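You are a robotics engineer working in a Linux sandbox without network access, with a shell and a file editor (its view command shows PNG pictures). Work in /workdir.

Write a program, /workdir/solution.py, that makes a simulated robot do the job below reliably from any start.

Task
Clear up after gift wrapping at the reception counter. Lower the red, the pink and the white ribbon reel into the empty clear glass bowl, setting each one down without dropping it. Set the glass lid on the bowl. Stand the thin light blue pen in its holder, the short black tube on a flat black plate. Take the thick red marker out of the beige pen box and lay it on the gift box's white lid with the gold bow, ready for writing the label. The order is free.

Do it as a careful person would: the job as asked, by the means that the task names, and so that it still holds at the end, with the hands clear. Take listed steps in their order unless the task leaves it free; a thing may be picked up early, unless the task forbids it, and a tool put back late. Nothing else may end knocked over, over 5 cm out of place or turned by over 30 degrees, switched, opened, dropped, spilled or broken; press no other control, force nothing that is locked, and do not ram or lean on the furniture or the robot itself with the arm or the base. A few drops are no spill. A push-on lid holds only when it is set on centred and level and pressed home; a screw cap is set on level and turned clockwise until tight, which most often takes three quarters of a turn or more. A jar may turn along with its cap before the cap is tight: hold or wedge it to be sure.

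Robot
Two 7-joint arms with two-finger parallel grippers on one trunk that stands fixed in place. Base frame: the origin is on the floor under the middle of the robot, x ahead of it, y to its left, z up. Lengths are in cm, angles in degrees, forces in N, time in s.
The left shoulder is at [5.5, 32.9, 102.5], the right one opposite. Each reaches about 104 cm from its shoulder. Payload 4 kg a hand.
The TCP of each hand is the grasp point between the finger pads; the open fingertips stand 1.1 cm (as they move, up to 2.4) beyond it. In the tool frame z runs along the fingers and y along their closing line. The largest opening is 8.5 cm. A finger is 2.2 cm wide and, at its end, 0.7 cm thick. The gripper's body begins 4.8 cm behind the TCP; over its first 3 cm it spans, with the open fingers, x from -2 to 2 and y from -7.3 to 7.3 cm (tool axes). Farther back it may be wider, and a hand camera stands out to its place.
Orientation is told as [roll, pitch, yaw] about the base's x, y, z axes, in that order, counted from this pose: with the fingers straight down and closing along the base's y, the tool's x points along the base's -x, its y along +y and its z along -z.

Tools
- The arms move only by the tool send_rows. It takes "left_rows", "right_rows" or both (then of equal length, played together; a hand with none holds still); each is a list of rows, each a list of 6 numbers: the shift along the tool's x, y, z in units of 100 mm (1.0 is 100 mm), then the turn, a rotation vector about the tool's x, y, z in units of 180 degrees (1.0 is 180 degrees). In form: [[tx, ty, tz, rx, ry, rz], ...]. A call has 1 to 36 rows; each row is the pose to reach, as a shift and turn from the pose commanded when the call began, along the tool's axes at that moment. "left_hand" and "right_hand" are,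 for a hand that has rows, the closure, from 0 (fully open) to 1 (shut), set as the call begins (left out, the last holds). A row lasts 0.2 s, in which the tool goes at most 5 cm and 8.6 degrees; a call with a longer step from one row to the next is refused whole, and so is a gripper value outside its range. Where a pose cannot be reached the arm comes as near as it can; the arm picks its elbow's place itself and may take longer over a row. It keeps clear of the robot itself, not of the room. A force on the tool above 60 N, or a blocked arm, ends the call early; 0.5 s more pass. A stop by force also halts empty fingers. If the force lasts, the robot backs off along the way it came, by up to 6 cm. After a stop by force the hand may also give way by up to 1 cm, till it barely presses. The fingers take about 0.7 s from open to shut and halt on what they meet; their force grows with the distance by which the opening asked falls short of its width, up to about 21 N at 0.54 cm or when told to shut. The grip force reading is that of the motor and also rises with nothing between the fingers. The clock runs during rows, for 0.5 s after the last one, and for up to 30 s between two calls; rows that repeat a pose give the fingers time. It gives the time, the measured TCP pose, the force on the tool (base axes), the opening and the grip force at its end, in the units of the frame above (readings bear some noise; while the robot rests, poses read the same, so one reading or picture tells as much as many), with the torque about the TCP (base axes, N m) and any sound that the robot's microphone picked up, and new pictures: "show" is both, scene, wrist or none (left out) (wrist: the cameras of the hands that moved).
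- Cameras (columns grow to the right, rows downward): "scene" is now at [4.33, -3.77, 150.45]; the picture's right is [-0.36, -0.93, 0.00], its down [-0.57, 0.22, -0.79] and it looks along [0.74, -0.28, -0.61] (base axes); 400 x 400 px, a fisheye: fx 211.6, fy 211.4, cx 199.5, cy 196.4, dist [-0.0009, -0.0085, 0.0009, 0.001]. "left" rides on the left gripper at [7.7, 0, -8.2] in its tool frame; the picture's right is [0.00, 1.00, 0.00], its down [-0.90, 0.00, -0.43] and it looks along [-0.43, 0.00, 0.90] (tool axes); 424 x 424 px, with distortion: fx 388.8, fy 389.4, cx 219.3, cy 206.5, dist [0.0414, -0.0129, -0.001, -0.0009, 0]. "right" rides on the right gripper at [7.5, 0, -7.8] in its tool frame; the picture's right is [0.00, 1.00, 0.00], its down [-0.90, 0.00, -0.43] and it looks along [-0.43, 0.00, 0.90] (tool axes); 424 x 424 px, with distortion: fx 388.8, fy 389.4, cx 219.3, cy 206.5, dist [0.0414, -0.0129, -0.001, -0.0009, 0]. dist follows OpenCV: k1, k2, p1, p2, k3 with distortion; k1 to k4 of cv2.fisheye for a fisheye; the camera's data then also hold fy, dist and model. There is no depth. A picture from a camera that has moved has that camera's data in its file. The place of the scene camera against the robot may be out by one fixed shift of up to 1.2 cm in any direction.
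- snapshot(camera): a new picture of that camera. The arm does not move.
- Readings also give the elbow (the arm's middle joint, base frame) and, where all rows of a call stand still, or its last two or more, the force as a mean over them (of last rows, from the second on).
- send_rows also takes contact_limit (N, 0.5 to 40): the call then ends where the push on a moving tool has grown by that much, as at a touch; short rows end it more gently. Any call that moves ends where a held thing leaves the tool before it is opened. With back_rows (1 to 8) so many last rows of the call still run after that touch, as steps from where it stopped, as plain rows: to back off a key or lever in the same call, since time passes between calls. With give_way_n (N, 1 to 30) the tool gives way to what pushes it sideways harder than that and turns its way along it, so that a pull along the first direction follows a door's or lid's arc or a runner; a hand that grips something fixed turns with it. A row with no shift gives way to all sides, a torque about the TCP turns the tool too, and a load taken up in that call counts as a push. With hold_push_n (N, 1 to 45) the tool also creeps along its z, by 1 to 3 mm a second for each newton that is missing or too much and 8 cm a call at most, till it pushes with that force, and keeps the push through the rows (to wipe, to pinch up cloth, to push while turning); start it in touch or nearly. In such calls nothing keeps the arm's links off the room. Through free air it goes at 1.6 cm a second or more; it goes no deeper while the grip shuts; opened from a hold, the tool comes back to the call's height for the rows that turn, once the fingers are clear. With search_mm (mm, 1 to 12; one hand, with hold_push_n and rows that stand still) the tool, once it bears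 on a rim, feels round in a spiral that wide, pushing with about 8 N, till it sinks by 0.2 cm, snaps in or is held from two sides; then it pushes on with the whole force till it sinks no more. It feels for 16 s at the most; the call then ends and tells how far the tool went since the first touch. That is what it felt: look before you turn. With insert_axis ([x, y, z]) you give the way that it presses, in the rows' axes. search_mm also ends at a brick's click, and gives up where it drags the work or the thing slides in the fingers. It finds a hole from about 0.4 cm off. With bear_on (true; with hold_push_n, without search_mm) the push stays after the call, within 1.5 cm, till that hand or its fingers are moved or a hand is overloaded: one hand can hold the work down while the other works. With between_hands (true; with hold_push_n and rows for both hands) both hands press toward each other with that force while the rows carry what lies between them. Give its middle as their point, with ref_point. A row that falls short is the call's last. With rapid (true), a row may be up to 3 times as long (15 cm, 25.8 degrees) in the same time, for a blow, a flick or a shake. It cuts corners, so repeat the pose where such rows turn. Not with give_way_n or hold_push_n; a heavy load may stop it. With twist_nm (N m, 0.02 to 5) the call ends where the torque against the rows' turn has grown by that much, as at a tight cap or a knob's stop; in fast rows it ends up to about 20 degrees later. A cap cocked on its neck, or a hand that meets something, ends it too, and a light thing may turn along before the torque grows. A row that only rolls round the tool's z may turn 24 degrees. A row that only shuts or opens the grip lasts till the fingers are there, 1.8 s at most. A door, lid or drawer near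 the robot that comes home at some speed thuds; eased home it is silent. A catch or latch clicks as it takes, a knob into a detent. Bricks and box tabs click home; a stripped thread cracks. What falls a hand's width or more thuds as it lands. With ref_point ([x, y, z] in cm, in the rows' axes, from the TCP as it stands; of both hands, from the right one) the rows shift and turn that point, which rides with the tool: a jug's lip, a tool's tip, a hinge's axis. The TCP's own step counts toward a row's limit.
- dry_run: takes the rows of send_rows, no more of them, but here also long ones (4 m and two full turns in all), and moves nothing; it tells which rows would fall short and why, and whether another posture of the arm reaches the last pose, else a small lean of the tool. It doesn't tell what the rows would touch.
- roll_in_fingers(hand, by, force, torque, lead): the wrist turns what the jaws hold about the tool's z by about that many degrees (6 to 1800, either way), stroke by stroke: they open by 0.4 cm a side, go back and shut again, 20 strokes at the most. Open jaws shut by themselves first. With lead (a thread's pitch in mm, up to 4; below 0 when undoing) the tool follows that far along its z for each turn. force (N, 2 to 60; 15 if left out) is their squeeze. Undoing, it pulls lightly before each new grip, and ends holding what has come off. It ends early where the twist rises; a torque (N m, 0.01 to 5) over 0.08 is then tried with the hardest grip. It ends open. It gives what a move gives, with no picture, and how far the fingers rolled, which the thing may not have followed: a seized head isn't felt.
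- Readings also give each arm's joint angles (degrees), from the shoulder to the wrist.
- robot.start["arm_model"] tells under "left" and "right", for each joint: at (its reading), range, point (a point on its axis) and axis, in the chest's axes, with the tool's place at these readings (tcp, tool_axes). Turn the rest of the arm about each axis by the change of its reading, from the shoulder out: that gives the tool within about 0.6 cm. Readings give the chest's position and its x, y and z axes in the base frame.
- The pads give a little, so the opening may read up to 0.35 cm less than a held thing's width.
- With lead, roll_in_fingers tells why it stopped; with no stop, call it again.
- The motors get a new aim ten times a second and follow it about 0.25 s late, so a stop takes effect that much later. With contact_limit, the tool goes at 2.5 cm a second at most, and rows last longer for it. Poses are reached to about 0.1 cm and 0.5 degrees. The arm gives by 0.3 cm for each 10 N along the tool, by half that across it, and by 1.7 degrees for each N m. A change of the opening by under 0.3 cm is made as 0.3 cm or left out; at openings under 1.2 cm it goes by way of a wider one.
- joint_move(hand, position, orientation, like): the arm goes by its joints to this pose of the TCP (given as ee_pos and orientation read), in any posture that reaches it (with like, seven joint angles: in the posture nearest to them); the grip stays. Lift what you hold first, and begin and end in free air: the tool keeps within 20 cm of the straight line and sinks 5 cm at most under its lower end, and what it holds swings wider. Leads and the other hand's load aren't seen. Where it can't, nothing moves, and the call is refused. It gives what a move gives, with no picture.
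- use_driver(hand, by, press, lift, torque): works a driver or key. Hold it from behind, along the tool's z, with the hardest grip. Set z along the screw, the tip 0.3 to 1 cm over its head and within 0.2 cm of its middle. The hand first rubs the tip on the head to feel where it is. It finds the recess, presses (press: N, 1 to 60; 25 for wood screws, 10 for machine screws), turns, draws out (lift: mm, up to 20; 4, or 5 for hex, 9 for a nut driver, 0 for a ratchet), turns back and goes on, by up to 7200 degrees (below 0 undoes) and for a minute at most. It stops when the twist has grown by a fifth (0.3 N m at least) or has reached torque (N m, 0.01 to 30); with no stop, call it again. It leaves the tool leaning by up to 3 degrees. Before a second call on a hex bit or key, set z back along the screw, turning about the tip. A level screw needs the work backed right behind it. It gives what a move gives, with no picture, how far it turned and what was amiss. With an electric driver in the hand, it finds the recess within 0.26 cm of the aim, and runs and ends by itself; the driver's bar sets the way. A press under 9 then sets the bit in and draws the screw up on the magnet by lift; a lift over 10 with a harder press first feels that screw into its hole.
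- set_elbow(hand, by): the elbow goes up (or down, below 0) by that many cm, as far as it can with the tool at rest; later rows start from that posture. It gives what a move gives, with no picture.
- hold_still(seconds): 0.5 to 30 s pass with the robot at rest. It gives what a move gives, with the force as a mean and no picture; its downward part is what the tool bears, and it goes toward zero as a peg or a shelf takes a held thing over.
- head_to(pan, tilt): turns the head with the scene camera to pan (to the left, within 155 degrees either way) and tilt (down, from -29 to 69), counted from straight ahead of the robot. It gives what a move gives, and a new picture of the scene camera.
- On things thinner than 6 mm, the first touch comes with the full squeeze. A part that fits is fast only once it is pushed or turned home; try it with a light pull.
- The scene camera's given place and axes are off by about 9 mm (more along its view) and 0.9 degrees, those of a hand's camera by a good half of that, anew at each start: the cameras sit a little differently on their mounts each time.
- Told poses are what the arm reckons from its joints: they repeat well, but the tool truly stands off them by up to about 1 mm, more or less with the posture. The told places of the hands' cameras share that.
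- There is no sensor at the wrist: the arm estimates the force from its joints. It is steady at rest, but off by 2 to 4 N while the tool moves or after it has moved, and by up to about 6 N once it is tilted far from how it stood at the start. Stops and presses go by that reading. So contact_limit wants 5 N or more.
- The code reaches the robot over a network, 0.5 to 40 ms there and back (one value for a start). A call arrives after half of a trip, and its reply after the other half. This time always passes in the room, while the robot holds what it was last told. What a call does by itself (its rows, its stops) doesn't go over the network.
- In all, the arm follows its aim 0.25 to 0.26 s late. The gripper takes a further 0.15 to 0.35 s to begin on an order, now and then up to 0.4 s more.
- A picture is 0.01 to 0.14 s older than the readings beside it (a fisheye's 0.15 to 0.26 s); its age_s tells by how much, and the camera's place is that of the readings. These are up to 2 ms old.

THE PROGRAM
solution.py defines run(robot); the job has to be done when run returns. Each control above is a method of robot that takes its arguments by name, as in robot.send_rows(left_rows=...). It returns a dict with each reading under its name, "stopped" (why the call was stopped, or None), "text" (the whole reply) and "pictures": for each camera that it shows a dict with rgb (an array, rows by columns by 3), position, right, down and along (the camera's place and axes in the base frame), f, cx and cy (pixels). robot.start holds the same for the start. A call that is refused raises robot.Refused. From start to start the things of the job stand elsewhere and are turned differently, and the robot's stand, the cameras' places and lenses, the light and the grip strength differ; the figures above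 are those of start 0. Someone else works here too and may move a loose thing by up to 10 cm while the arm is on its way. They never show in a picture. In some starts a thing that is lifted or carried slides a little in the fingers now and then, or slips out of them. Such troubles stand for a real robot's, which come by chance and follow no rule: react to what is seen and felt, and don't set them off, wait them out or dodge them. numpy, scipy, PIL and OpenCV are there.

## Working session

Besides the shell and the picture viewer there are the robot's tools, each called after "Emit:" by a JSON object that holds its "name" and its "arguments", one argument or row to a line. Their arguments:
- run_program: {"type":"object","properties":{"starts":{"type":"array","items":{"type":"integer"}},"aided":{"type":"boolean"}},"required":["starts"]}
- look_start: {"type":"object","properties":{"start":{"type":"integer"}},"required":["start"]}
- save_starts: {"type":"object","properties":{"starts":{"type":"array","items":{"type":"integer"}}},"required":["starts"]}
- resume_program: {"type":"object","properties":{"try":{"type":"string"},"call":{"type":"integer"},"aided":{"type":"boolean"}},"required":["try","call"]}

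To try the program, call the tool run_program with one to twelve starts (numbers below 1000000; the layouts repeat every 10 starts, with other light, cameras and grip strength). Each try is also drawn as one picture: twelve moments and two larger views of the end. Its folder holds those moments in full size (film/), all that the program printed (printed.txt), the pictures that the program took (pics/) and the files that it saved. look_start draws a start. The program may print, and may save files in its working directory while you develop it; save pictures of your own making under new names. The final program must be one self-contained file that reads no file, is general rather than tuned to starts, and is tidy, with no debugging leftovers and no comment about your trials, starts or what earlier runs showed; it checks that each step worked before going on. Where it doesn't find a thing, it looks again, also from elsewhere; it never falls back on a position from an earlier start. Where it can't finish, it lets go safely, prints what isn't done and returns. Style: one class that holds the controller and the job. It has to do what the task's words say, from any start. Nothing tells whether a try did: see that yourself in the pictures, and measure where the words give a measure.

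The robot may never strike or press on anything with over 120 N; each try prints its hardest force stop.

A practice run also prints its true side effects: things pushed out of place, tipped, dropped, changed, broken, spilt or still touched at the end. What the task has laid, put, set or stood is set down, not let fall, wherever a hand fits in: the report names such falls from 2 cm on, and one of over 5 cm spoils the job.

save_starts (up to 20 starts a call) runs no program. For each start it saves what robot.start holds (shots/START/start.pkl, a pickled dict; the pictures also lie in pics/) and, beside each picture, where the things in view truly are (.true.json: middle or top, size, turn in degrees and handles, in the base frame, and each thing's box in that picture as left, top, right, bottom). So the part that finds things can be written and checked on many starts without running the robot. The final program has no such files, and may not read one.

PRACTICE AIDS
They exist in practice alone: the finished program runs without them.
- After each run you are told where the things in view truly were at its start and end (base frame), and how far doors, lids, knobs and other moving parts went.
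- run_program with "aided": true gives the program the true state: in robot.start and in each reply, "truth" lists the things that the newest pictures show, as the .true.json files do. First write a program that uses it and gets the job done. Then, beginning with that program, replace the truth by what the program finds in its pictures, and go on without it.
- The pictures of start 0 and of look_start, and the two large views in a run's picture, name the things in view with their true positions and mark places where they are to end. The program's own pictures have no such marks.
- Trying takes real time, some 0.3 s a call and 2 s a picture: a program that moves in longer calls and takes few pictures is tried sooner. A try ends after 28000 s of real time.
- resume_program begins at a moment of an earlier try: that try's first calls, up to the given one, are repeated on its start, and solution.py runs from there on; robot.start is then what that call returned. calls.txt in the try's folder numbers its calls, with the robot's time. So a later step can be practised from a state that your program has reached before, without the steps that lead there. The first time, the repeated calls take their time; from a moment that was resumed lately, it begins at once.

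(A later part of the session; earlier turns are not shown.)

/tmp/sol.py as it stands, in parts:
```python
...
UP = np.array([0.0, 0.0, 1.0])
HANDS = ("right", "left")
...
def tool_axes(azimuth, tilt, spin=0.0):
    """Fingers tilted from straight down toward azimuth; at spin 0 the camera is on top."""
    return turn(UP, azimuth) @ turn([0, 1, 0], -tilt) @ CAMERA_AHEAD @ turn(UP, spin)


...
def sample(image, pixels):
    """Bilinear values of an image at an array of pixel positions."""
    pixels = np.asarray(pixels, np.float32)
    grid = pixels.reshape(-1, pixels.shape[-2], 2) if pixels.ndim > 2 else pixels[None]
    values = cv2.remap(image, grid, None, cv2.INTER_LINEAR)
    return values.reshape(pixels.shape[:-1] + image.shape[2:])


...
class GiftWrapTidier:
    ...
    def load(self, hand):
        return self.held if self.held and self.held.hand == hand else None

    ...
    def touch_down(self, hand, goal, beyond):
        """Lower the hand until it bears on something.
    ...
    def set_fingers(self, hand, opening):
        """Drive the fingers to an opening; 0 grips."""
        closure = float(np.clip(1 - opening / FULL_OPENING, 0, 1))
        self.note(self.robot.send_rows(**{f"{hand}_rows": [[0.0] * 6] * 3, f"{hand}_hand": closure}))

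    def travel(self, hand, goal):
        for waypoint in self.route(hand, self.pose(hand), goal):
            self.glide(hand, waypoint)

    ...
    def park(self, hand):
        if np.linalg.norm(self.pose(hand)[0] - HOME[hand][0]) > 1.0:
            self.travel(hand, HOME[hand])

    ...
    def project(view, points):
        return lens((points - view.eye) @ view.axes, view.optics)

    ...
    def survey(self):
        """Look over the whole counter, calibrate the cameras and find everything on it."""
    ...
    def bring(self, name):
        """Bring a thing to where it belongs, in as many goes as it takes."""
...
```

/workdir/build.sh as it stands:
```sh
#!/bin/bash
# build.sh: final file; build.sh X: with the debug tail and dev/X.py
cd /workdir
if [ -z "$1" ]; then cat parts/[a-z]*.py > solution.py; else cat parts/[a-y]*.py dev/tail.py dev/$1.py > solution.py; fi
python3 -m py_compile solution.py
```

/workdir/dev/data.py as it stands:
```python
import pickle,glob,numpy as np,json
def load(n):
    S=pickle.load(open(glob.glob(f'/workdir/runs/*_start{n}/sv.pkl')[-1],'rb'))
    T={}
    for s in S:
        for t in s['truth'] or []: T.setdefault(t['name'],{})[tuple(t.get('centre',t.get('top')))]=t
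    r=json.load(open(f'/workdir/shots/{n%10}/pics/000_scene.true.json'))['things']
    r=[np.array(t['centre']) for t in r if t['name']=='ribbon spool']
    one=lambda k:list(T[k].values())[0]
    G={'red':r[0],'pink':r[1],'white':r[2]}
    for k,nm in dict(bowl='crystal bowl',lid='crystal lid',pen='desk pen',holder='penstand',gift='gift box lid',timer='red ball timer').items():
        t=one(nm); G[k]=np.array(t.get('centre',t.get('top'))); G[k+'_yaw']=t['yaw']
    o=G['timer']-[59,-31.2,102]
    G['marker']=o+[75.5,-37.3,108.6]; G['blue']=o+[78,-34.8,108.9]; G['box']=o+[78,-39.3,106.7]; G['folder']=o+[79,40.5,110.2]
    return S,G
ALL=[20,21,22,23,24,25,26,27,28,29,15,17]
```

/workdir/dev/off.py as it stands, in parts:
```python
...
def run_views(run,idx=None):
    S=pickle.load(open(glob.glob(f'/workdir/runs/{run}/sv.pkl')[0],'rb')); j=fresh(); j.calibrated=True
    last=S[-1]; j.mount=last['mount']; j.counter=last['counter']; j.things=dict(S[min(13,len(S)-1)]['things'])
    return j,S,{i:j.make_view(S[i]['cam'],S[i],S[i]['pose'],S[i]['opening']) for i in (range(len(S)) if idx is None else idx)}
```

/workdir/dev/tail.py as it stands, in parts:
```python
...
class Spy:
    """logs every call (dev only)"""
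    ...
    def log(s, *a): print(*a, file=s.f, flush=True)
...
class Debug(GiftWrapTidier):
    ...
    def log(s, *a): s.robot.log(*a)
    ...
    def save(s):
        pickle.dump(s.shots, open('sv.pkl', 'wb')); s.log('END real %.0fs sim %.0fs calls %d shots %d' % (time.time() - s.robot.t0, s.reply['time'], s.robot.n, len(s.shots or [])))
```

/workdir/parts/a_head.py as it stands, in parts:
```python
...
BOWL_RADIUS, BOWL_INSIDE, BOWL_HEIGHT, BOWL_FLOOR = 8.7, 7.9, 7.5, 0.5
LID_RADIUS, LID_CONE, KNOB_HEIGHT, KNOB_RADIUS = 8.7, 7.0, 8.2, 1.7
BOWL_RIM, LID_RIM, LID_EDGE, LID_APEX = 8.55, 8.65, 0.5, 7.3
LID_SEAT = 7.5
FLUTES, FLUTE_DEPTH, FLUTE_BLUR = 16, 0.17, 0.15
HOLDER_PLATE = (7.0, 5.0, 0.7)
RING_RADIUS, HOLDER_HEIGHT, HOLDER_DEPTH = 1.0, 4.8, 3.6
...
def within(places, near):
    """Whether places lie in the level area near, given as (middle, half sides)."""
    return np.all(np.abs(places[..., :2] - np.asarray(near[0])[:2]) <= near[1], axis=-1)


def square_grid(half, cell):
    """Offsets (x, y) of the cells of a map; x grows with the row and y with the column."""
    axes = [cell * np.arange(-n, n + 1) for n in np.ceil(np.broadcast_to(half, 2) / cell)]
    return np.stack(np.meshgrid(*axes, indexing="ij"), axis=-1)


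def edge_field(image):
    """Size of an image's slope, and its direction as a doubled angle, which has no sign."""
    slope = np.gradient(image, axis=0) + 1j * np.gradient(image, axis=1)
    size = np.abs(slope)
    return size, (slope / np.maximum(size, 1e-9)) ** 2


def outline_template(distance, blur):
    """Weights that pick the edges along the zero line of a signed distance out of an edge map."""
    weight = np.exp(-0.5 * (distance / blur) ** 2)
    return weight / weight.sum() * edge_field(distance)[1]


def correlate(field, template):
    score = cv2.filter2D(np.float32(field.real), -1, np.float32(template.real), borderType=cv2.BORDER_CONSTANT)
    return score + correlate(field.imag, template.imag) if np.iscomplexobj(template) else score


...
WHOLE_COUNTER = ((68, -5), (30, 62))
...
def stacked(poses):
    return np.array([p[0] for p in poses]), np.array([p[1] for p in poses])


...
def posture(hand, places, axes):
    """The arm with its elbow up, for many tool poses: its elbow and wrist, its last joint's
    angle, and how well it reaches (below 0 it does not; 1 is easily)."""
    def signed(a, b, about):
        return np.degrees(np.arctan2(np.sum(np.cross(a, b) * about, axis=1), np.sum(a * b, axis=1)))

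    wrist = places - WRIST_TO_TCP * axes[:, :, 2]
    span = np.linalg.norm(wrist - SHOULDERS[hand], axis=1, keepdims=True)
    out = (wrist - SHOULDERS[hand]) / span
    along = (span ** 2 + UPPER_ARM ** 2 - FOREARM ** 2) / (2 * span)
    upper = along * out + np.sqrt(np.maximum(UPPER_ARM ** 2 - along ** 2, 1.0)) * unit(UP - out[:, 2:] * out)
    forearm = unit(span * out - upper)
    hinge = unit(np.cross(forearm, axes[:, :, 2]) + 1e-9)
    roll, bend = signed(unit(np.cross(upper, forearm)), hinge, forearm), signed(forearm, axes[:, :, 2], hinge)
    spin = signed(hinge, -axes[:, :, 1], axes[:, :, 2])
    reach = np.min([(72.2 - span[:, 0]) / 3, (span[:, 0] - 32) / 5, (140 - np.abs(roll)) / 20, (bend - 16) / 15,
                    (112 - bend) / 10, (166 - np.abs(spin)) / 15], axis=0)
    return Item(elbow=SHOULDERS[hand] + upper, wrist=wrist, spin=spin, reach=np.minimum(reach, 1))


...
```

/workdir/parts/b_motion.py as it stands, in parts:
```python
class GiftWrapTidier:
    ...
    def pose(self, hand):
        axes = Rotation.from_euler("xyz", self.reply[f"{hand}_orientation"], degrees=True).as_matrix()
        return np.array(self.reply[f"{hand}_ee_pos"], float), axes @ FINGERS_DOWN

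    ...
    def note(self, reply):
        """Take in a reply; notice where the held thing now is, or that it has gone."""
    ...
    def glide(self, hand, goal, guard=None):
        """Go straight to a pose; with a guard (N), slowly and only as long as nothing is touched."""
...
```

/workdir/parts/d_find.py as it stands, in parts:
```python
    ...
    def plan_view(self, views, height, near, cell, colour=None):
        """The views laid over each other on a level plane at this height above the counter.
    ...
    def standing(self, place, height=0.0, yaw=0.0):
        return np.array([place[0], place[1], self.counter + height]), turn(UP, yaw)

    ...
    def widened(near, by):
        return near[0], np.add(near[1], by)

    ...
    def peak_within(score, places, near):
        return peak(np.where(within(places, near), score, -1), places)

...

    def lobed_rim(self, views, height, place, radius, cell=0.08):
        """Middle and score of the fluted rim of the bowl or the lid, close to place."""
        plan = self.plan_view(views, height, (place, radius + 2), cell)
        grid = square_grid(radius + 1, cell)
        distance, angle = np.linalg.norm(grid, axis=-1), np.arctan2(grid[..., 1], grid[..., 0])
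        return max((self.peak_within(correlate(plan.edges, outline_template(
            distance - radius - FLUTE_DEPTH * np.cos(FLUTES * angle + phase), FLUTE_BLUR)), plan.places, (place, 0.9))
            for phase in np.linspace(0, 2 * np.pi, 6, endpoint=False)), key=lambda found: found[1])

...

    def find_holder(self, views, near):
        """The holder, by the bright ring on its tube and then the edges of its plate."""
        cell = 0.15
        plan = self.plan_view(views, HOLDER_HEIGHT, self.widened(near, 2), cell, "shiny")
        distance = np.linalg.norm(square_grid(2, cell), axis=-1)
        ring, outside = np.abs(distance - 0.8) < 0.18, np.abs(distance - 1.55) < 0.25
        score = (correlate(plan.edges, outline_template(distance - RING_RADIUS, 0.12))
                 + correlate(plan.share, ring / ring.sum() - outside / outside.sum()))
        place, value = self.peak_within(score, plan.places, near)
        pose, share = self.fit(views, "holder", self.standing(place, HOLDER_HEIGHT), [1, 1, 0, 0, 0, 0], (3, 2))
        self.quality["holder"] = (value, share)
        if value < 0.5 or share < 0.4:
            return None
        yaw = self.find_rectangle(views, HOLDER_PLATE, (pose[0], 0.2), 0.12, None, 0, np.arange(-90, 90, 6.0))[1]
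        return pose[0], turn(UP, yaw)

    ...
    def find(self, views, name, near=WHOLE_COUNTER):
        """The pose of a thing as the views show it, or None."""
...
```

```bash
cd /workdir; cat dev/tail.py dev/full.py dev/off.py dev/p1.py dev/lg.sh dev/mont.py; ls runs
```

```text
import pickle, time, traceback
def rr(x, n=1): return np.round(np.asarray(x, float), n).tolist()
class Spy:
    """logs every call (dev only)"""
    def __init__(s, robot):
        s.r = robot; s.start = robot.start; s.Refused = robot.Refused; s.f = open('log.txt', 'w'); s.n = 0; s.truth = {}; s.t0 = time.time()
    def log(s, *a): print(*a, file=s.f, flush=True)
    def __getattr__(s, k):
        def call(**kw):
            r = getattr(s.r, k)(**kw); s.n += 1
            h = kw.get('hand') or kw.get('camera') or ('left' if 'left_rows' in kw else 'right')
            o = {a: (len(b) if isinstance(b, list) else b) for a, b in kw.items()}
            if k != 'snapshot' and h + '_ee_pos' in r:
                s.log(s.n, '%.0f' % r['time'], k, o, r[h + '_ee_pos'], 'F', r[h + '_wrist_force'], 'op', r[h + '_opening'], 'j', rr(r[h + '_joint angles'], 0), (r['stopped'] or '').replace('the force on the tool changed by as much as was asked; the commanded pose now lies on the row\'s line, as far along as the tool got', 'CONTACT'))
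                extra = {a: b for a, b in r.items() if not a.startswith(('left_', 'right_', 'chest', 'head')) and a not in ('time', 'text', 'pictures', 'stopped', 'truth')}
                extra = [(a, b) for a, b in extra.items() if 'allow a turn' not in a and 'stopped in' not in a]
                if extra: s.log('   EXTRA', extra)
            else: s.log(s.n, k, o)
            return r
        return call
class Debug(GiftWrapTidier):
    shots = None
    def log(s, *a): s.robot.log(*a)
    def look(s, hand):
        v = super().look(hand)
        if s.shots is None: s.shots = []
        p = dict(s.reply['pictures'][hand]); p.update(cam=hand, pose=v.tool, opening=v.opening, truth=s.reply.get('truth'), tag=s.robot.n,
            things=dict(s.things), mount=dict(s.mount), counter=s.counter, held=s.held and dict(vars(s.held)))
        s.shots.append(p); s.log('   shot', len(s.shots) - 1)
        return v
    def find(s, views, name, near=WHOLE_COUNTER):
        p = super().find(views, name, near)
        s.log('   find', name, len(views), None if p is None else (rr(p[0], 2), rr(p[1][:, 2], 2)), rr(np.ravel(s.quality.get(name, 0)), 2))
        return p
    def plan(s, name):
        t = time.time(); o = super().plan(name)
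        def ats(R):
            z = R[:, 2]; az = azimuth_of(z); t = angle_between(z, -UP); return '(az%.0f t%.0f s%.0f)' % (az, t, azimuth_of(tool_axes(az, t).T @ R[:, 0]))
        p = o.pick
        s.log('PLAN', name, p.hand, 'final' if o.final else 'RELAY', ats(compose(p.start, p.pose)[1]), '->', ats(compose(o.goal, p.pose)[1]), rr(o.goal[0]), 'e %.2f %.2f' % (p.ease, o.ease), '%.0fs' % (time.time() - t))
        return o
    def touch_down(s, hand, goal, beyond):
        t = super().touch_down(hand, goal, beyond); s.log('   touch', t); return t
    def set_fingers(s, hand, opening):
        super().set_fingers(hand, opening)
        if opening == 0: s.log('   grip', s.opening(hand))
    def save(s):
        pickle.dump(s.shots, open('sv.pkl', 'wb')); s.log('END real %.0fs sim %.0fs calls %d shots %d' % (time.time() - s.robot.t0, s.reply['time'], s.robot.n, len(s.shots or [])))
def run(robot):
    j = Debug(Spy(robot))
    try:
        j.tidy()
    except Exception:
        j.log(traceback.format_exc())
    j.save()
import sys,glob,pickle,numpy as np,time
sys.path.insert(0,'/workdir/dev')
from data import *
from mont import mont
np.set_printoptions(precision=2,suppress=True,linewidth=220)
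src=''.join(open(f).read() for f in sorted(glob.glob('/workdir/parts/[a-y]*.py')))
open('/tmp/sol.py','w').write(src)
exec(compile(src,'/tmp/sol.py','exec'))
J=GiftWrapTidier
def setpose(j,h,pose,opening=8.5):
    j.reply[h+'_ee_pos']=list(pose[0]); j.reply[h+'_orientation']=list(Rotation.from_matrix(pose[1]@FINGERS_DOWN).as_euler('xyz',degrees=True))
    j.reply[h+'_opening']=opening; j.reply[h+'_elbow']=posture(h,*stacked([pose])).elbow[0]
def fresh():
    j=J(Item(start={}))
    for h in HANDS: setpose(j,h,HOME[h])
    return j
def views_of(j,S): return [j.make_view(s['cam'],s,s['pose'],s['opening']) for s in S if s['cam']!='scene']
def run_views(run,idx=None):
    S=pickle.load(open(glob.glob(f'/workdir/runs/{run}/sv.pkl')[0],'rb')); j=fresh(); j.calibrated=True
    last=S[-1]; j.mount=last['mount']; j.counter=last['counter']; j.things=dict(S[min(13,len(S)-1)]['things'])
    return j,S,{i:j.make_view(S[i]['cam'],S[i],S[i]['pose'],S[i]['opening']) for i in (range(len(S)) if idx is None else idx)}
from off import *
import functools
def world(n):
    S,G=load(n); j=fresh(); T=j.things; I=np.eye(3)
    for k in REELS: T[k]=(G[k.split()[0]],I)
    T['pen']=(G['pen'],lying_axes(90)); T['marker']=(G['marker'],I); T['blue marker']=(G['blue'],I); T['timer']=(G['timer']+[0,0,2.1],I)
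    T['holder']=(G['holder']+[0,0,3.6],turn(UP,G['holder_yaw'])); T['gift box']=(G['gift']-[0,0,.4],turn(UP,-85)); T['pen box']=(G['box']+[0,0,6.8],turn(UP,-90))
    T['bowl']=(G['bowl']-[0,0,3.8],I); T['lid']=(G['lid']-[0,0,5],I); T['folder']=(G['folder']+[0,0,.8],turn(UP,-16))
    V=views_of(j,S); j.calibrate_roughly(V); j.find_counter(V); j.counter=100.
    return j
def ats(R):
    z=R[:,2]; az=azimuth_of(z); t=angle_between(z,-UP); return '(az%.0f t%.0f s%.0f)'%(az,t,azimuth_of(tool_axes(az,t).T@R[:,0]))
def show(j,o,dt):
    p=o.pick; a=compose(p.start,p.pose); b=compose(o.goal,p.pose); name=p.name
    w=o.way
    rel=(o.goal[0]-j.things[SUPPORTS[name]][0])[:2] if o.final else o.goal[0][:2]
    print('  ',name,p.hand[0],'' if o.final else 'RELAY',ats(a[1]),'->',ats(b[1]),rel.round(1),'e %.2f %.2f'%(p.ease,o.ease),'vias',len(w)-1,'top %.0f'%max(q[0][2] for q in w),'%.1fs'%dt)
if __name__=='__main__':
  for n in map(int,sys.argv[1].split(',')):
    j=world(n); print(n,j.things['bowl'][0],j.things['white reel'][0])
    for name in (sys.argv[2].split(',') if len(sys.argv)>2 else REELS+('marker','pen','lid')):
        for k in range(3):
            t=time.time()
            try: o=j.plan(name)
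            except RuntimeError as e: print('  ',e,time.time()-t); break
            show(j,o,time.time()-t); j.things[name]=o.goal
            if o.final: break
#!/bin/bash
# brief log of a run folder
grep -v -E '^[0-9]+ (snapshot|[0-9]+ (send_rows|joint_move).*\] $)|allow a turn|shot [0-9]|CONTACT$' $1/log.txt | cut -c1-${2:-220} | sed 's/\[0.0, 0.0, 1.0\]/up/'
import sys, pickle, cv2, numpy as np
def mont(imgs, out, cols=3, scale=1.5, gamma=1.0, tags=None):
    T=[]
    for i,im in enumerate(imgs):
        im=np.asarray(im)
        if gamma!=1: im=(255*(im/255.)**gamma).astype(np.uint8)
        im=cv2.resize(im,(int(424*scale),int(424*scale)),interpolation=cv2.INTER_CUBIC).copy()
        if im.ndim==2: im=cv2.cvtColor(im,cv2.COLOR_GRAY2RGB)
        if tags: cv2.putText(im,str(tags[i]),(5,18),0,0.6,(255,255,0),1,cv2.LINE_AA)
        T.append(im)
    while len(T)%cols: T.append(np.zeros_like(T[0]))
    M=np.vstack([np.hstack(T[i:i+cols]) for i in range(0,len(T),cols)])
    cv2.imwrite(out,M[:,:,::-1])
if __name__=='__main__':
    S=pickle.load(open(sys.argv[1],'rb'))
    idx=eval(sys.argv[2]) if len(sys.argv)>2 else range(len(S))
    g=float(sys.argv[3]) if len(sys.argv)>3 else 1
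    sc=float(sys.argv[4]) if len(sys.argv)>4 else 1.5
    cols=int(sys.argv[5]) if len(sys.argv)>5 else 3
    mont([S[i]['rgb'] for i in idx],'pics/m.png',cols,sc,g,[f"{i} {S[i]['tag']}" for i in idx])
002_start1
003_start0
004_start4
005_start15
005_start17
005_start20
005_start21
005_start22
005_start23
005_start24
005_start25
005_start26
005_start27
005_start28
005_start29
006_start20
007_start20
007_start28
```

View /workdir/start0/pics/000_scene.png

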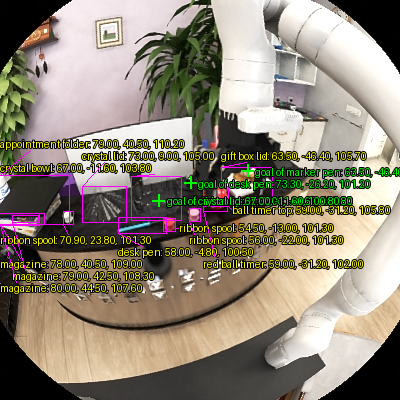

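```bash
cd /workdir; dev/lg.sh runs/007_start20 170 | tail -32; python3 dev/mont.py runs/007_start20/sv.pkl '[14,17,20,23,15,16]' 0.8 1.2 3
```

```text
  File "solution.py", line 1598, in run
    j.tidy()
    ~~~~~~^^
  File "solution.py", line 1542, in tidy
    self.bring(name)
    ~~~~~~~~~~^^^^^^
  File "solution.py", line 1532, in bring
    self.put_down(option)
    ~~~~~~~~~~~~~^^^^^^^^
  File "solution.py", line 1505, in put_down
    option = self.carry(option)
  File "solution.py", line 1454, in carry
    option = self.replan(support)
  File "solution.py", line 1466, in replan
    found = self.inspect(helper, support)
  File "solution.py", line 1396, in inspect
    return self.update(self.observe(hand, self.landmark(name), name), name, (place, 13))
                       ~~~~~~~~~~~~^^^^^^^^^^^^^^^^^^^^^^^^^^^^^^^^^
  File "solution.py", line 1388, in observe
    self.travel(hand, pose)
    ~~~~~~~~~~~^^^^^^^^^^^^
  File "solution.py", line 506, in travel
    self.glide(hand, waypoint)
    ~~~~~~~~~~^^^^^^^^^^^^^^^^
  File "solution.py", line 487, in glide
    if self.follow(hand, *between(hand, start, goal, parts), **({"contact_limit": guard} if guard else {})):
       ~~~~~~~~~~~^^^^^^^^^^^^^^^^^^^^^^^^^^^^^^^^^^^^^^^^^^^^^^^^^^^^^^^^^^^^^^^^^^^^^^^^^^^^^^^^^^^^^^^^^
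  File "solution.py", line 476, in follow
    raise RuntimeError(f"the {hand} arm fell short of its way")
RuntimeError: the left arm fell short of its way

END real 433s sim 244s calls 109 shots 31
```

View /workdir/pics/m.png

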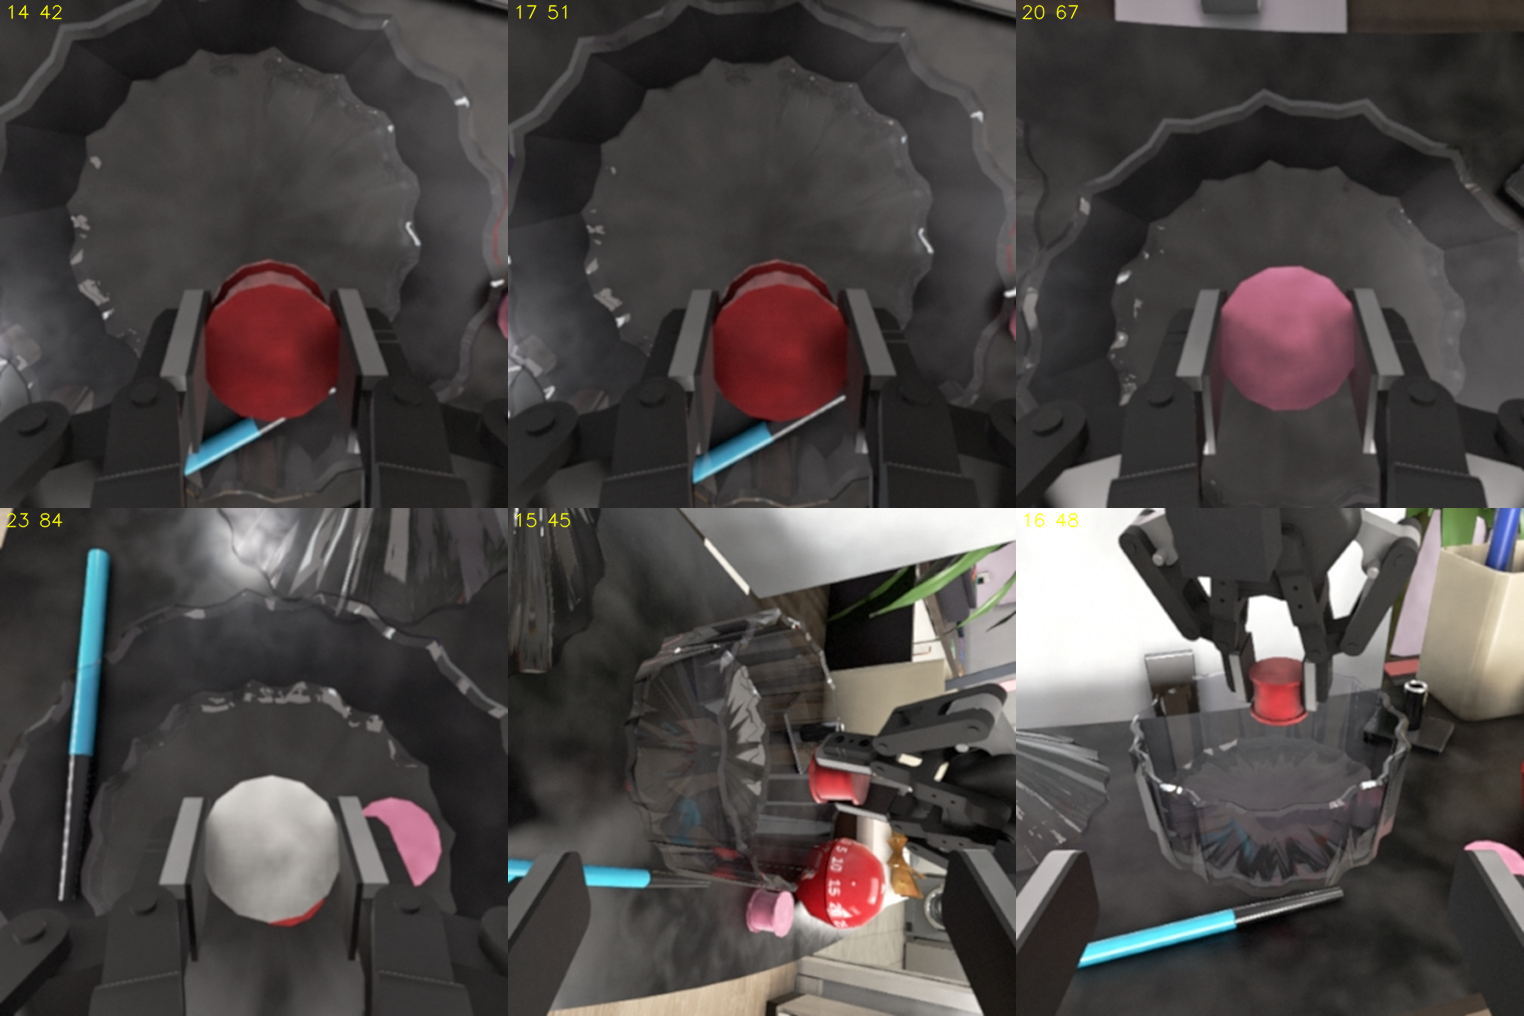

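```bash
cd /workdir; cat dev/m5.py | head -30; cat > dev/m6.py <<'EOF'
from off import *
j,S,V=run_views('007_start20',[2,3,5,8,9,10,11,14,17,20,23])
c=np.array([67,-11.6])
a=np.radians(np.arange(0,360,0.4)); r=np.arange(9.2,6.0,-0.03)
rows=[]
for z,idx in ((100.5,[14,20,23,3,5,10]),):
  for i in idx:
    P=np.dstack([c[0]+np.outer(r,np.cos(a)),c[1]+np.outer(r,np.sin(a)),np.full((len(r),len(a)),z+j.counter-100)])
    px=j.project(V[i],P); im=sample(V[i].rgb,px)*sample(V[i].free,px)[...,None]
    im=np.uint8(np.clip(255*(im/160)**0.8,0,255)).copy()
    for rr_ in (7,8): cv2.line(im,(0,int((9.2-rr_)/0.03)),(20,int((9.2-rr_)/0.03)),(255,255,0))
    rows.append(im)
cv2.imwrite('pics/m.png',np.vstack(rows)[:,:,::-1])
print(j.things['bowl'][0],j.counter)
EOF
python3 dev/m6.py
```

```text
from truecal import *
acc={}; 
def add(k,im,w): a=acc.setdefault(k,[0,0]); a[0]=a[0]+im*w; a[1]=a[1]+w
for n in ALL:
    j,V,P,G=truecal(n)
    for i,v in enumerate(V):
        g=v.rgb.mean(2)
        if v.hand=='right':
            y,z=np.meshgrid(np.arange(3,6.5,.0125),np.arange(2,-4,-.0125))
            for sd in(-1,1):
                Q=np.stack([np.full(y.shape,1.1),sd*y,z],-1); uv=j.project(v,v.tool[0]+Q@v.tool[1].T); add(('f',sd),sample(g,uv),sample(np.ones_like(g),uv)+1e-6)
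            x,z=np.meshgrid(np.arange(-1.75,1.75,.0125),np.arange(2,-4,-.0125))
            Q=np.stack([x,np.full(y.shape,-4.25),z],-1); uv=j.project(v,v.tool[0]+Q@v.tool[1].T); add(('f',2),sample(g,uv),sample(np.ones_like(g),uv)+1e-6)
        L=np.log(cv2.GaussianBlur(g,(0,0),.7)+15); E=np.minimum(np.hypot(cv2.Sobel(L,-1,1,0),cv2.Sobel(L,-1,0,1))/8,.08)
        a,b=np.meshgrid(np.arange(-10.5,10.5,.05),np.arange(-10.5,10.5,.05))
        for k,zs in(('bowl',(107.5,101.2,100.0)),('lid',(100.,100.6,108.2))):
            for z in zs:
                Q=np.stack([a,b,0*a],-1)@turn(UP,G[k+'_yaw']).T+[G[k][0],G[k][1],z]; uv=j.project(v,Q); add((k,z),sample(E,uv),sample(v.free,uv)+1e-6)
def grid(im,x0,y0,sx,sy,st):
    im=cv2.cvtColor(np.clip(im,0,255).astype(np.uint8),cv2.COLOR_GRAY2RGB)
    for x in np.arange(-12,12,st):
        for y in np.arange(-12,12,st): cv2.circle(im,(int(round((x-x0)/sx)),int(round((y-y0)/sy))),1,(255,0,0) if x%(2*st) or y%(2*st) else (255,255,0),-1)
    return im
M={k:a/w for k,(a,w) in acc.items()}; pickle.dump(M,open('avg.pkl','wb'))
top=np.hstack([grid(M['f',s]*1.8,3 if s<2 else -1.75,2,.0125,-.0125,.5) for s in(-1,1,2)]); top=np.pad(top,((0,0),(0,1260-top.shape[1]),(0,0)))
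rows=[np.hstack([grid(M[k]*4500,-10.5,-10.5,.05,.05,2) for k in M if k[0]==nm]) for nm in('bowl','lid')]
cv2.imwrite('../pics/m.png',np.vstack([top]+rows)[:,:,::-1])
[ 66.61 -11.77 100.13] 100.13308302035803
```

View /workdir/pics/m.png

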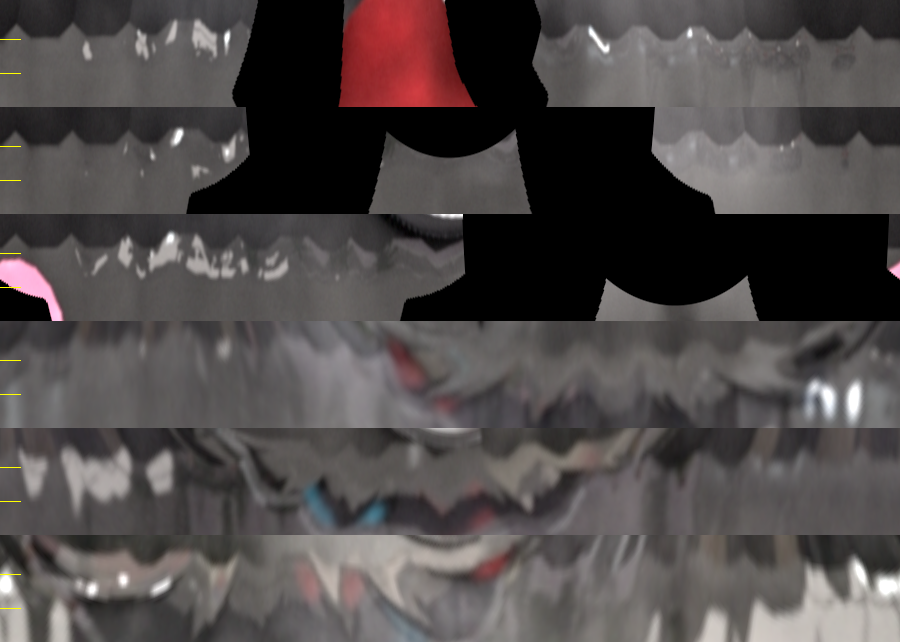

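```bash
cd /workdir; cat dev/data.py; cat > dev/m6.py <<'EOF'
from off import *
j,S,V=run_views('007_start20',[2,3,4,5,7,8,9,10,11,12])
c=np.array([73,9.0])
a=np.radians(np.arange(0,360,0.4)); r=np.arange(9.8,7.0,-0.03)
rows=[]
for z,idx in ((100.0,[8,9,10,11,12]),(100.6,[10,12])):
  for i in idx:
    P=np.dstack([c[0]+np.outer(r,np.cos(a)),c[1]+np.outer(r,np.sin(a)),np.full((len(r),len(a)),z+j.counter-100)])
    px=j.project(V[i],P); im=sample(V[i].rgb,px)*sample(V[i].free,px)[...,None]
    im=np.uint8(np.clip(255*(im/160)**0.8,0,255)).copy()
    for rr_ in (8,9): cv2.line(im,(0,int((9.8-rr_)/0.03)),(20,int((9.8-rr_)/0.03)),(255,255,0))
    rows.append(im)
top=np.hstack([cv2.resize(np.uint8(255*(V[i].rgb[max(0,int(p[1])-100):int(p[1])+100,max(0,int(p[0])-100):int(p[0])+100]/255)**.7),(300,300),interpolation=cv2.INTER_CUBIC) for i in (8,10,12) for p in [j.project(V[i],np.array([73,9,104.]))]])
cv2.imwrite('pics/m.png',np.vstack([top]+rows)[:,:,::-1])
print(j.things['lid'][0],j.counter)
EOF
python3 dev/m6.py
```

```text
import pickle,glob,numpy as np,json
def load(n):
    S=pickle.load(open(glob.glob(f'/workdir/runs/*_start{n}/sv.pkl')[-1],'rb'))
    T={}
    for s in S:
        for t in s['truth'] or []: T.setdefault(t['name'],{})[tuple(t.get('centre',t.get('top')))]=t
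    r=json.load(open(f'/workdir/shots/{n%10}/pics/000_scene.true.json'))['things']
    r=[np.array(t['centre']) for t in r if t['name']=='ribbon spool']
    one=lambda k:list(T[k].values())[0]
    G={'red':r[0],'pink':r[1],'white':r[2]}
    for k,nm in dict(bowl='crystal bowl',lid='crystal lid',pen='desk pen',holder='penstand',gift='gift box lid',timer='red ball timer').items():
        t=one(nm); G[k]=np.array(t.get('centre',t.get('top'))); G[k+'_yaw']=t['yaw']
    o=G['timer']-[59,-31.2,102]
    G['marker']=o+[75.5,-37.3,108.6]; G['blue']=o+[78,-34.8,108.9]; G['box']=o+[78,-39.3,106.7]; G['folder']=o+[79,40.5,110.2]
    return S,G
ALL=[20,21,22,23,24,25,26,27,28,29,15,17]
[ 72.73   9.   100.13] 100.13308302035803
```

View /workdir/pics/m.png

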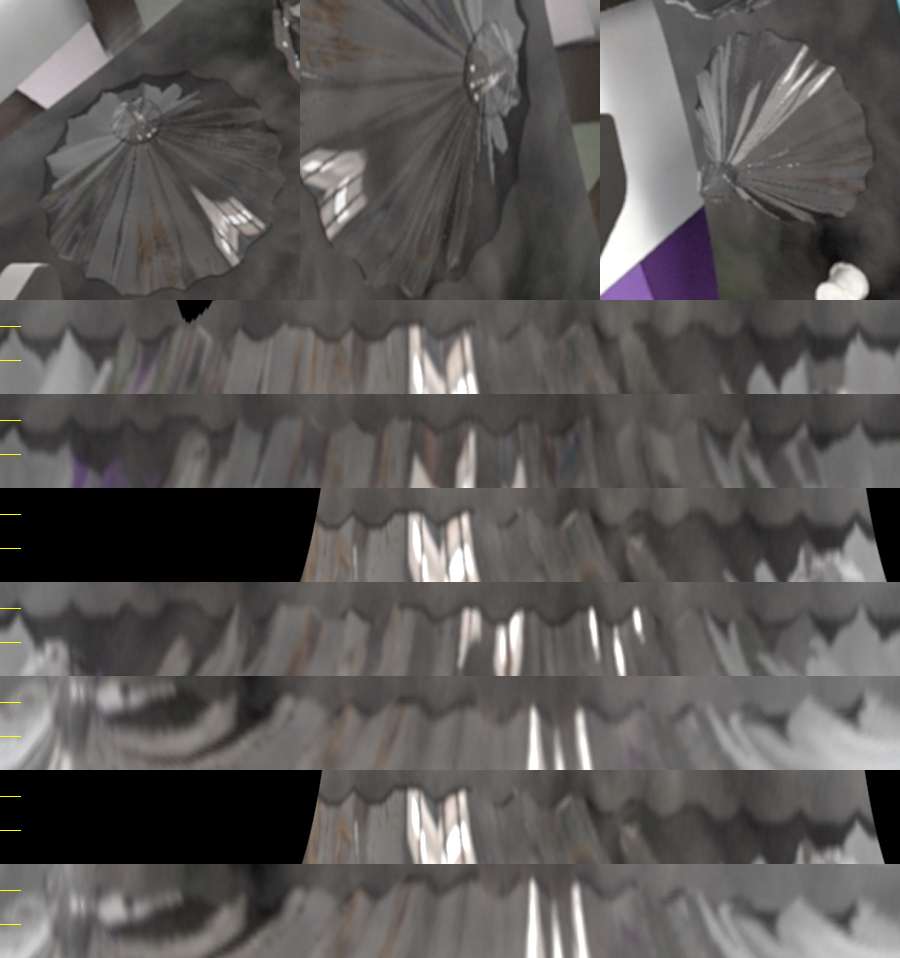

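```bash
cd /workdir; python3 - <<'EOF'
import re
def sub(f,a,b):
    s=open(f).read(); assert s.count(a)==1,(f,a,s.count(a)); open(f,'w').write(s.replace(a,b))
sub('parts/a_head.py','''BOWL_RIM, LID_RIM, LID_EDGE, LID_APEX = 8.55, 8.65, 0.5, 7.3
LID_SEAT = 7.5
FLUTES, FLUTE_DEPTH, FLUTE_BLUR = 16, 0.17, 0.15
''','''LID_APEX, LID_SEAT = 7.3, 7.5
FLUTE_PERIOD, FLUTE_WIDTH, FLUTE_DEPTH, GLASS_INSIDE, GLASS_OUTSIDE = 22.5, 5.5, 0.4, 8.12, 8.62
''')
s=open('parts/d_find.py').read()
a=s.index('    def lobed_rim'); b=s.index('    def find_holder')
s=s[:a]+'''    def fluted(self, views, rings, place, cell=0.08):
        """Middle and score of fluted glass close to place; rings lists the radii of its edges by height."""
        plans = {height: self.plan_view(views, height, (place, GLASS_OUTSIDE + 2), cell) for height in rings}
        grid = square_grid(GLASS_OUTSIDE + 1, cell)
        distance, angle = np.linalg.norm(grid, axis=-1), np.degrees(np.arctan2(grid[..., 1], grid[..., 0]))
        found = []
        for phase in np.linspace(0, FLUTE_PERIOD, 8, endpoint=False):
            ridge = np.maximum(1 - np.abs((angle + phase) % FLUTE_PERIOD - FLUTE_PERIOD / 2) / FLUTE_WIDTH, 0)
            score, seen = 0.0, 0.15
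            for height, plan in plans.items():
                template = sum(outline_template(distance - radius - FLUTE_DEPTH * ridge, 0.1) for radius in rings[height])
                score, seen = score + correlate(plan.edges, template), seen + correlate(plan.seen / (plan.seen + 0.5), np.abs(template))
            found.append(self.peak_within(score / seen, plan.places, (place, 0.9)))
        return max(found, key=lambda middle_and_score: middle_and_score[1])

    def find_bowl(self, views, near, cell=0.25):
        plan = self.plan_view(views, BOWL_HEIGHT, self.widened(near, BOWL_RADIUS + 1), cell)
        distance = np.linalg.norm(square_grid(BOWL_RADIUS + 1, cell), axis=-1)
        rough = correlate(plan.edges, outline_template(distance - (GLASS_INSIDE + GLASS_OUTSIDE + FLUTE_DEPTH) / 2, 0.3))
        rings = {BOWL_HEIGHT: (GLASS_INSIDE, GLASS_OUTSIDE), BOWL_FLOOR: (GLASS_INSIDE,)}
        place, score = self.best_fluted(views, rings, rough, plan.places, near)
        self.quality["bowl"] = score
        return self.standing(place) if score > 0.12 else None

    def best_fluted(self, views, rings, rough, places, near):
        """The best fluted outline at the highest peaks of a rough score."""
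        if np.max(near[1]) <= 1.0:
            return self.fluted(views, rings, near[0])
        found = []
        for _ in range(3):
            place = self.peak_within(rough, places, near)[0]
            found.append(self.fluted(views, rings, place))
            rough = np.where(within(places, (place, 1.2)), -1, rough)
        return max(found, key=lambda middle_and_score: middle_and_score[1])

    def find_lid(self, views, near, height=0.0, cell=0.25):
        """The lid, standing level at this height above the counter: by its rim and where its ribs meet."""
        rim, apex = (self.plan_view(views, height + h, self.widened(near, LID_RADIUS + 1), cell) for h in (0.0, LID_APEX))
        distance = np.linalg.norm(square_grid(LID_RADIUS + 1, cell), axis=-1)
        ribs = ((distance > 2.0) & (distance < 7.0)) / np.maximum(distance, 1)
        by_rim = correlate(rim.edges, outline_template(distance - LID_RADIUS, 0.3))
        by_ribs = correlate(apex.edges, -ribs / ribs.sum() * edge_field(distance)[1])
        rough = np.minimum(by_rim, by_ribs) + 0.3 * (by_rim + by_ribs)
        place, score = self.best_fluted(views, {height: (GLASS_OUTSIDE,)}, rough, rim.places, near)
        ribbed = self.peak_within(by_ribs, rim.places, (place, 0.6))[1]
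        self.quality["lid"] = (ribbed, score)
        return self.standing(place, height) if score > 0.1 and ribbed > 0.05 else None

'''+s[b:]
open('parts/d_find.py','w').write(s)
EOF
cat > dev/t5.py <<'EOF'
from off import *
for run,G,sets in (('007_start20',dict(bowl=(67,-11.6),lid=(73,9)),[range(13),[14],[17],[20],[23],[15,16]]),('007_start28',None,[range(13),[14],[17]])):
    j,S,V=run_views(run)
    if G is None: g=load(28 if 0 else 8+20)[1] if 0 else None
    if G is None:
        import json; T={t['name']:t.get('centre') for t in json.load(open('/workdir/shots/8/pics/000_scene.true.json'))['things']}; G=dict(bowl=T['crystal bowl'][:2],lid=T['crystal lid'][:2])
    for idx in sets:
        vs=[V[i] for i in idx]
        for name in ('bowl','lid'):
            if name=='lid' and len(vs)<5: continue
            t=time.time(); c=np.array(G[name])
            p=j.find(vs,name,WHOLE_COUNTER if len(vs)>5 else (c+[.3,.3],0.9)); q=j.quality[name]; t=time.time()-t
            wrong=[]
            for d in ((2,0),(-2,0),(0,2),(0,-2),(3,3),(-4,2),(1,-6),(-7,-1),(5,7)):
                j.find(vs,name,(c+d,0.9)); wrong.append(np.ravel(j.quality[name])[-1])
            print(run,list(idx)[:2],name,None if p is None else p[0][:2]-c,np.round(q,2),np.round(wrong,2),'%.1fs'%t)
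EOF
python3 dev/t5.py
```

```text
007_start20 [0, 1] bowl [-0.07  0.09] 0.38 [0.11 0.2  0.18 0.16 0.06 0.05 0.05 0.01 0.02] 1.7s
007_start20 [0, 1] lid [ 0.06 -0.  ] [0.14 0.29] [0.05 0.08 0.09 0.08 0.04 0.07 0.08 0.08 0.04] 1.2s
007_start20 [14] bowl [-0.04  0.1 ] 0.4 [0.14 0.13 0.15 0.11 0.15 0.06 0.05 0.06 0.05] 0.3s
007_start20 [17] bowl [-0.1   0.09] 0.42 [0.17 0.14 0.16 0.11 0.18 0.07 0.06 0.06 0.04] 0.3s
007_start20 [20] bowl [-0.05  0.04] 0.6 [0.11 0.13 0.14 0.16 0.13 0.11 0.11 0.08 0.05] 0.3s
007_start20 [23] bowl [0.04 0.02] 0.35 [0.15 0.12 0.09 0.11 0.1  0.06 0.13 0.01 0.04] 0.3s
007_start20 [15, 16] bowl [-0.31  0.05] 0.23 [0.1  0.14 0.11 0.11 0.05 0.02 0.04 0.02 0.03] 0.3s
007_start28 [0, 1] bowl [-0.27 -0.05] 0.36 [0.1  0.18 0.14 0.14 0.05 0.06 0.04 0.01 0.03] 1.8s
007_start28 [0, 1] lid [-0.04 -0.2 ] [0.13 0.29] [0.05 0.09 0.07 0.1  0.03 0.07 0.06 0.09 0.02] 1.2s
007_start28 [14] bowl [-0.16  0.03] 0.48 [0.14 0.14 0.16 0.17 0.15 0.07 0.12 0.07 0.01] 0.3s
007_start28 [17] bowl [-0.11 -0.03] 0.44 [0.08 0.13 0.13 0.15 0.08 0.09 0.09 0.03 0.03] 0.3s
```

```bash
cd /workdir; cat > dev/ed.py <<'EOF'
def sub(f,a,b):
    f='/workdir/parts/'+f if '/' not in f else f
    s=open(f).read(); assert s.count(a)==1,(f,a[:60],s.count(a)); open(f,'w').write(s.replace(a,b))
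def swap(f,a,b,new):
    "replace from marker a up to (not including) marker b"
    f='/workdir/parts/'+f if '/' not in f else f
    s=open(f).read(); i=s.index(a); k=s.index(b,i+1) if b else len(s); open(f,'w').write(s[:i]+new+s[k:])
EOF
python3 - <<'EOF'
import sys; sys.path.insert(0,'dev')
from ed import *
sub('d_find.py','if score > 0.12 else None\n\n    def best_fluted','if score > 0.23 else None\n\n    def best_fluted')
sub('d_find.py','score > 0.1 and ribbed > 0.05','score > 0.15 and ribbed > 0.04')
sub('a_head.py','(140 - np.abs(roll)) / 20, (bend - 16) / 15','(115 - np.abs(roll)) / 40, (bend - 18) / 15')
sub('b_motion.py','''            self.glide(hand, waypoint)

    def unwind''','''            self.glide(hand, waypoint)
            self.raise_elbow(hand)

    def raise_elbow(self, hand):
        """Bring the elbow back up if it has strayed from where the plans expect it."""
        stray = posture(hand, *stacked([self.pose(hand)])).elbow[0] - self.reply[f"{hand}_elbow"]
        if np.linalg.norm(stray) > 7.0:
            self.note(self.robot.set_elbow(hand=hand, by=max(stray[2], 1.0)))

    def unwind''')
EOF
python3 - <<'EOF'
import sys; sys.path.insert(0,'/workdir/dev')
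from off import *
j,S,V=run_views('007_start20',[0,1,3,4])
ims=[]
for i in (0,1,3,4):
    p=j.project(V[i],np.array([63.5,-46.4,106.])); x,y=np.clip(p,100,324).astype(int)
    ims.append(cv2.resize(np.uint8(V[i].rgb[y-100:y+100,x-100:x+100]),(400,400),interpolation=cv2.INTER_CUBIC))
cv2.imwrite('pics/m.png',np.hstack([ims[0],ims[1],ims[3]])[:,:,::-1])
import json
for t in json.load(open('/workdir/shots/0/pics/000_scene.true.json'))['things']:
    if any(k in t['name'] for k in('gift','marker','crystal','pen')): print({k:v for k,v in t.items() if k!='box'})
EOF
cat dev/probe1.py | head -20; cat dev/gaps.py
```

```text
{'name': 'crystal bowl', 'centre': [67.0, -11.6, 103.8], 'size': [17.6, 17.2, 7.5], 'yaw': -90.0, 'tilt': 0, 'foot_top_z': [100.0, 107.5]}
{'name': 'crystal lid', 'centre': [73.0, 9.0, 105.0], 'size': [17.6, 17.6, 10.0], 'yaw': -90.0, 'tilt': 0, 'foot_top_z': [100.0, 110.0], 'handles': [[73.0, 9.0, 108.2]]}
{'name': 'desk pen', 'centre': [58.0, -4.8, 100.5], 'size': [1.0, 1.0, 17.5], 'yaw': 0.0, 'tilt': 90, 'foot_top_z': [100.0, 101.0]}
{'name': 'penstand', 'top': [73.3, -26.2, 101.2], 'size': [1.0, 1.0], 'yaw': -134.0}
{'name': 'gift box lid', 'centre': [63.5, -46.4, 105.7], 'size': [17.8, 12.8, 4.6], 'yaw': -85.0, 'tilt': 0, 'foot_top_z': [103.4, 108.0]}
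def run(robot):
    j = Debug(Spy(robot))
    try:
        for h in HANDS: j.unwind(h)
        j.survey()
        def truth(h, nm):
            j.look(h); return [t for t in j.reply['truth'] if t['name'] == nm]
        h = 'right'; B = j.things['bowl'][0].copy(); j.log('counter', j.counter)
        j.set_fingers(h, 4.6); j.log('op 4.6 ->', j.opening(h)); j.set_fingers(h, 2.0); j.log('op 2 ->', j.opening(h)); j.set_fingers(h, 0); j.log('op 0 ->', j.opening(h))
        R = tool_axes(20, 12)
        def tipat(p): return (np.asarray(p) + UP * 1.1 * np.sin(np.radians(12)) - 2.46 * R[:, 2], R)
        # counter
        j.travel(h, tipat([54, -17.5, 106])); j.log('counter touch', j.touch_down(h, tipat([54, -17.5, 100]), 1.0)); j.glide(h, tipat([54, -17.5, 106]))
        j.travel(h, tipat(B + [-1, 0, 4]))
        for r in (0, 3.5, 5.5):
            p = B + r * heading(20); p[2] = 100
            j.glide(h, tipat(p + 4 * UP)); j.log('floor', r, j.touch_down(h, tipat(p), 0.5)); j.glide(h, tipat(p + 4 * UP))
        # wall: the closed fingers' far corner goes out to radius 9
        b = np.array(truth(h, 'crystal bowl')[0]['centre']) if truth(h, 'crystal bowl') else B
        j.log('bowl', b)
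import sys,re
for l in open(sys.argv[1]+'/log.txt'):
    m=re.match(r"(\d+) \d+ send_rows \{'(left|right)_rows': (\d+).*?\} (\[.*?\]) F.* j (\[.*?\])",l)
    if m and m[2]==sys.argv[2] and int(m[1])>=int(sys.argv[3]): print(m[1],[round(x) for x in eval(m[4])],[int(x) for x in eval(m[5])])
```

View /workdir/pics/m.png

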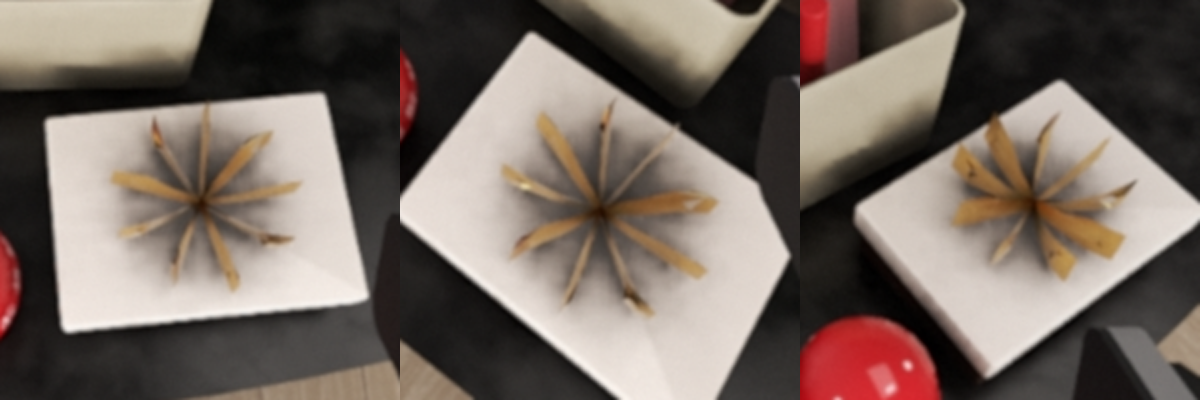

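```bash
cd /workdir; cat > dev/probe2.py <<'EOF'
def run(robot):
    j = Debug(Spy(robot))
    try:
        for h in HANDS: j.unwind(h)
        j.survey()
        h = 'right'; C, A = j.things['gift box']; A = A * np.sign(A[1, 0]) ; j.log('gift', C, A[:, 0])
        j.set_fingers(h, 0)
        R = tool_axes(-10, 10)
        def tipat(p): return (np.asarray(p) + UP * 1.1 * np.sin(np.radians(10)) - 2.46 * R[:, 2], R)
        j.travel(h, tipat(C + 7 * UP))
        for a, b in ((0, 0), (-2, 0), (-3.5, 0), (-5, 0), (-6, 0), (-7, 0), (-8, 0), (-7.5, -4.5), (-4, -4), (0, -3), (0, -5), (0, -6), (3, -3), (4, 0), (6, 0), (7, 0), (7, -4), (0, 3)):
            p = C + a * A[:, 0] + b * np.array([1., 0, 0])
            j.glide(h, tipat(p + 3.6 * UP)); t = j.touch_down(h, tipat(p + 2.7 * UP), 3.3); j.log('probe', a, b, None if t is None else round(C[2] + 2.7 + t, 2), j.reply['right_wrist_force']); j.glide(h, tipat(p + 3.6 * UP))
        j.park(h)
    except Exception:
        j.log(traceback.format_exc())
    for name in ('marker', 'pen', 'lid'):
        try:
            j.bring(name)
        except Exception:
            j.log(traceback.format_exc()); break
    j.save()
EOF
./build.sh probe2
```

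```text
(no output)
```

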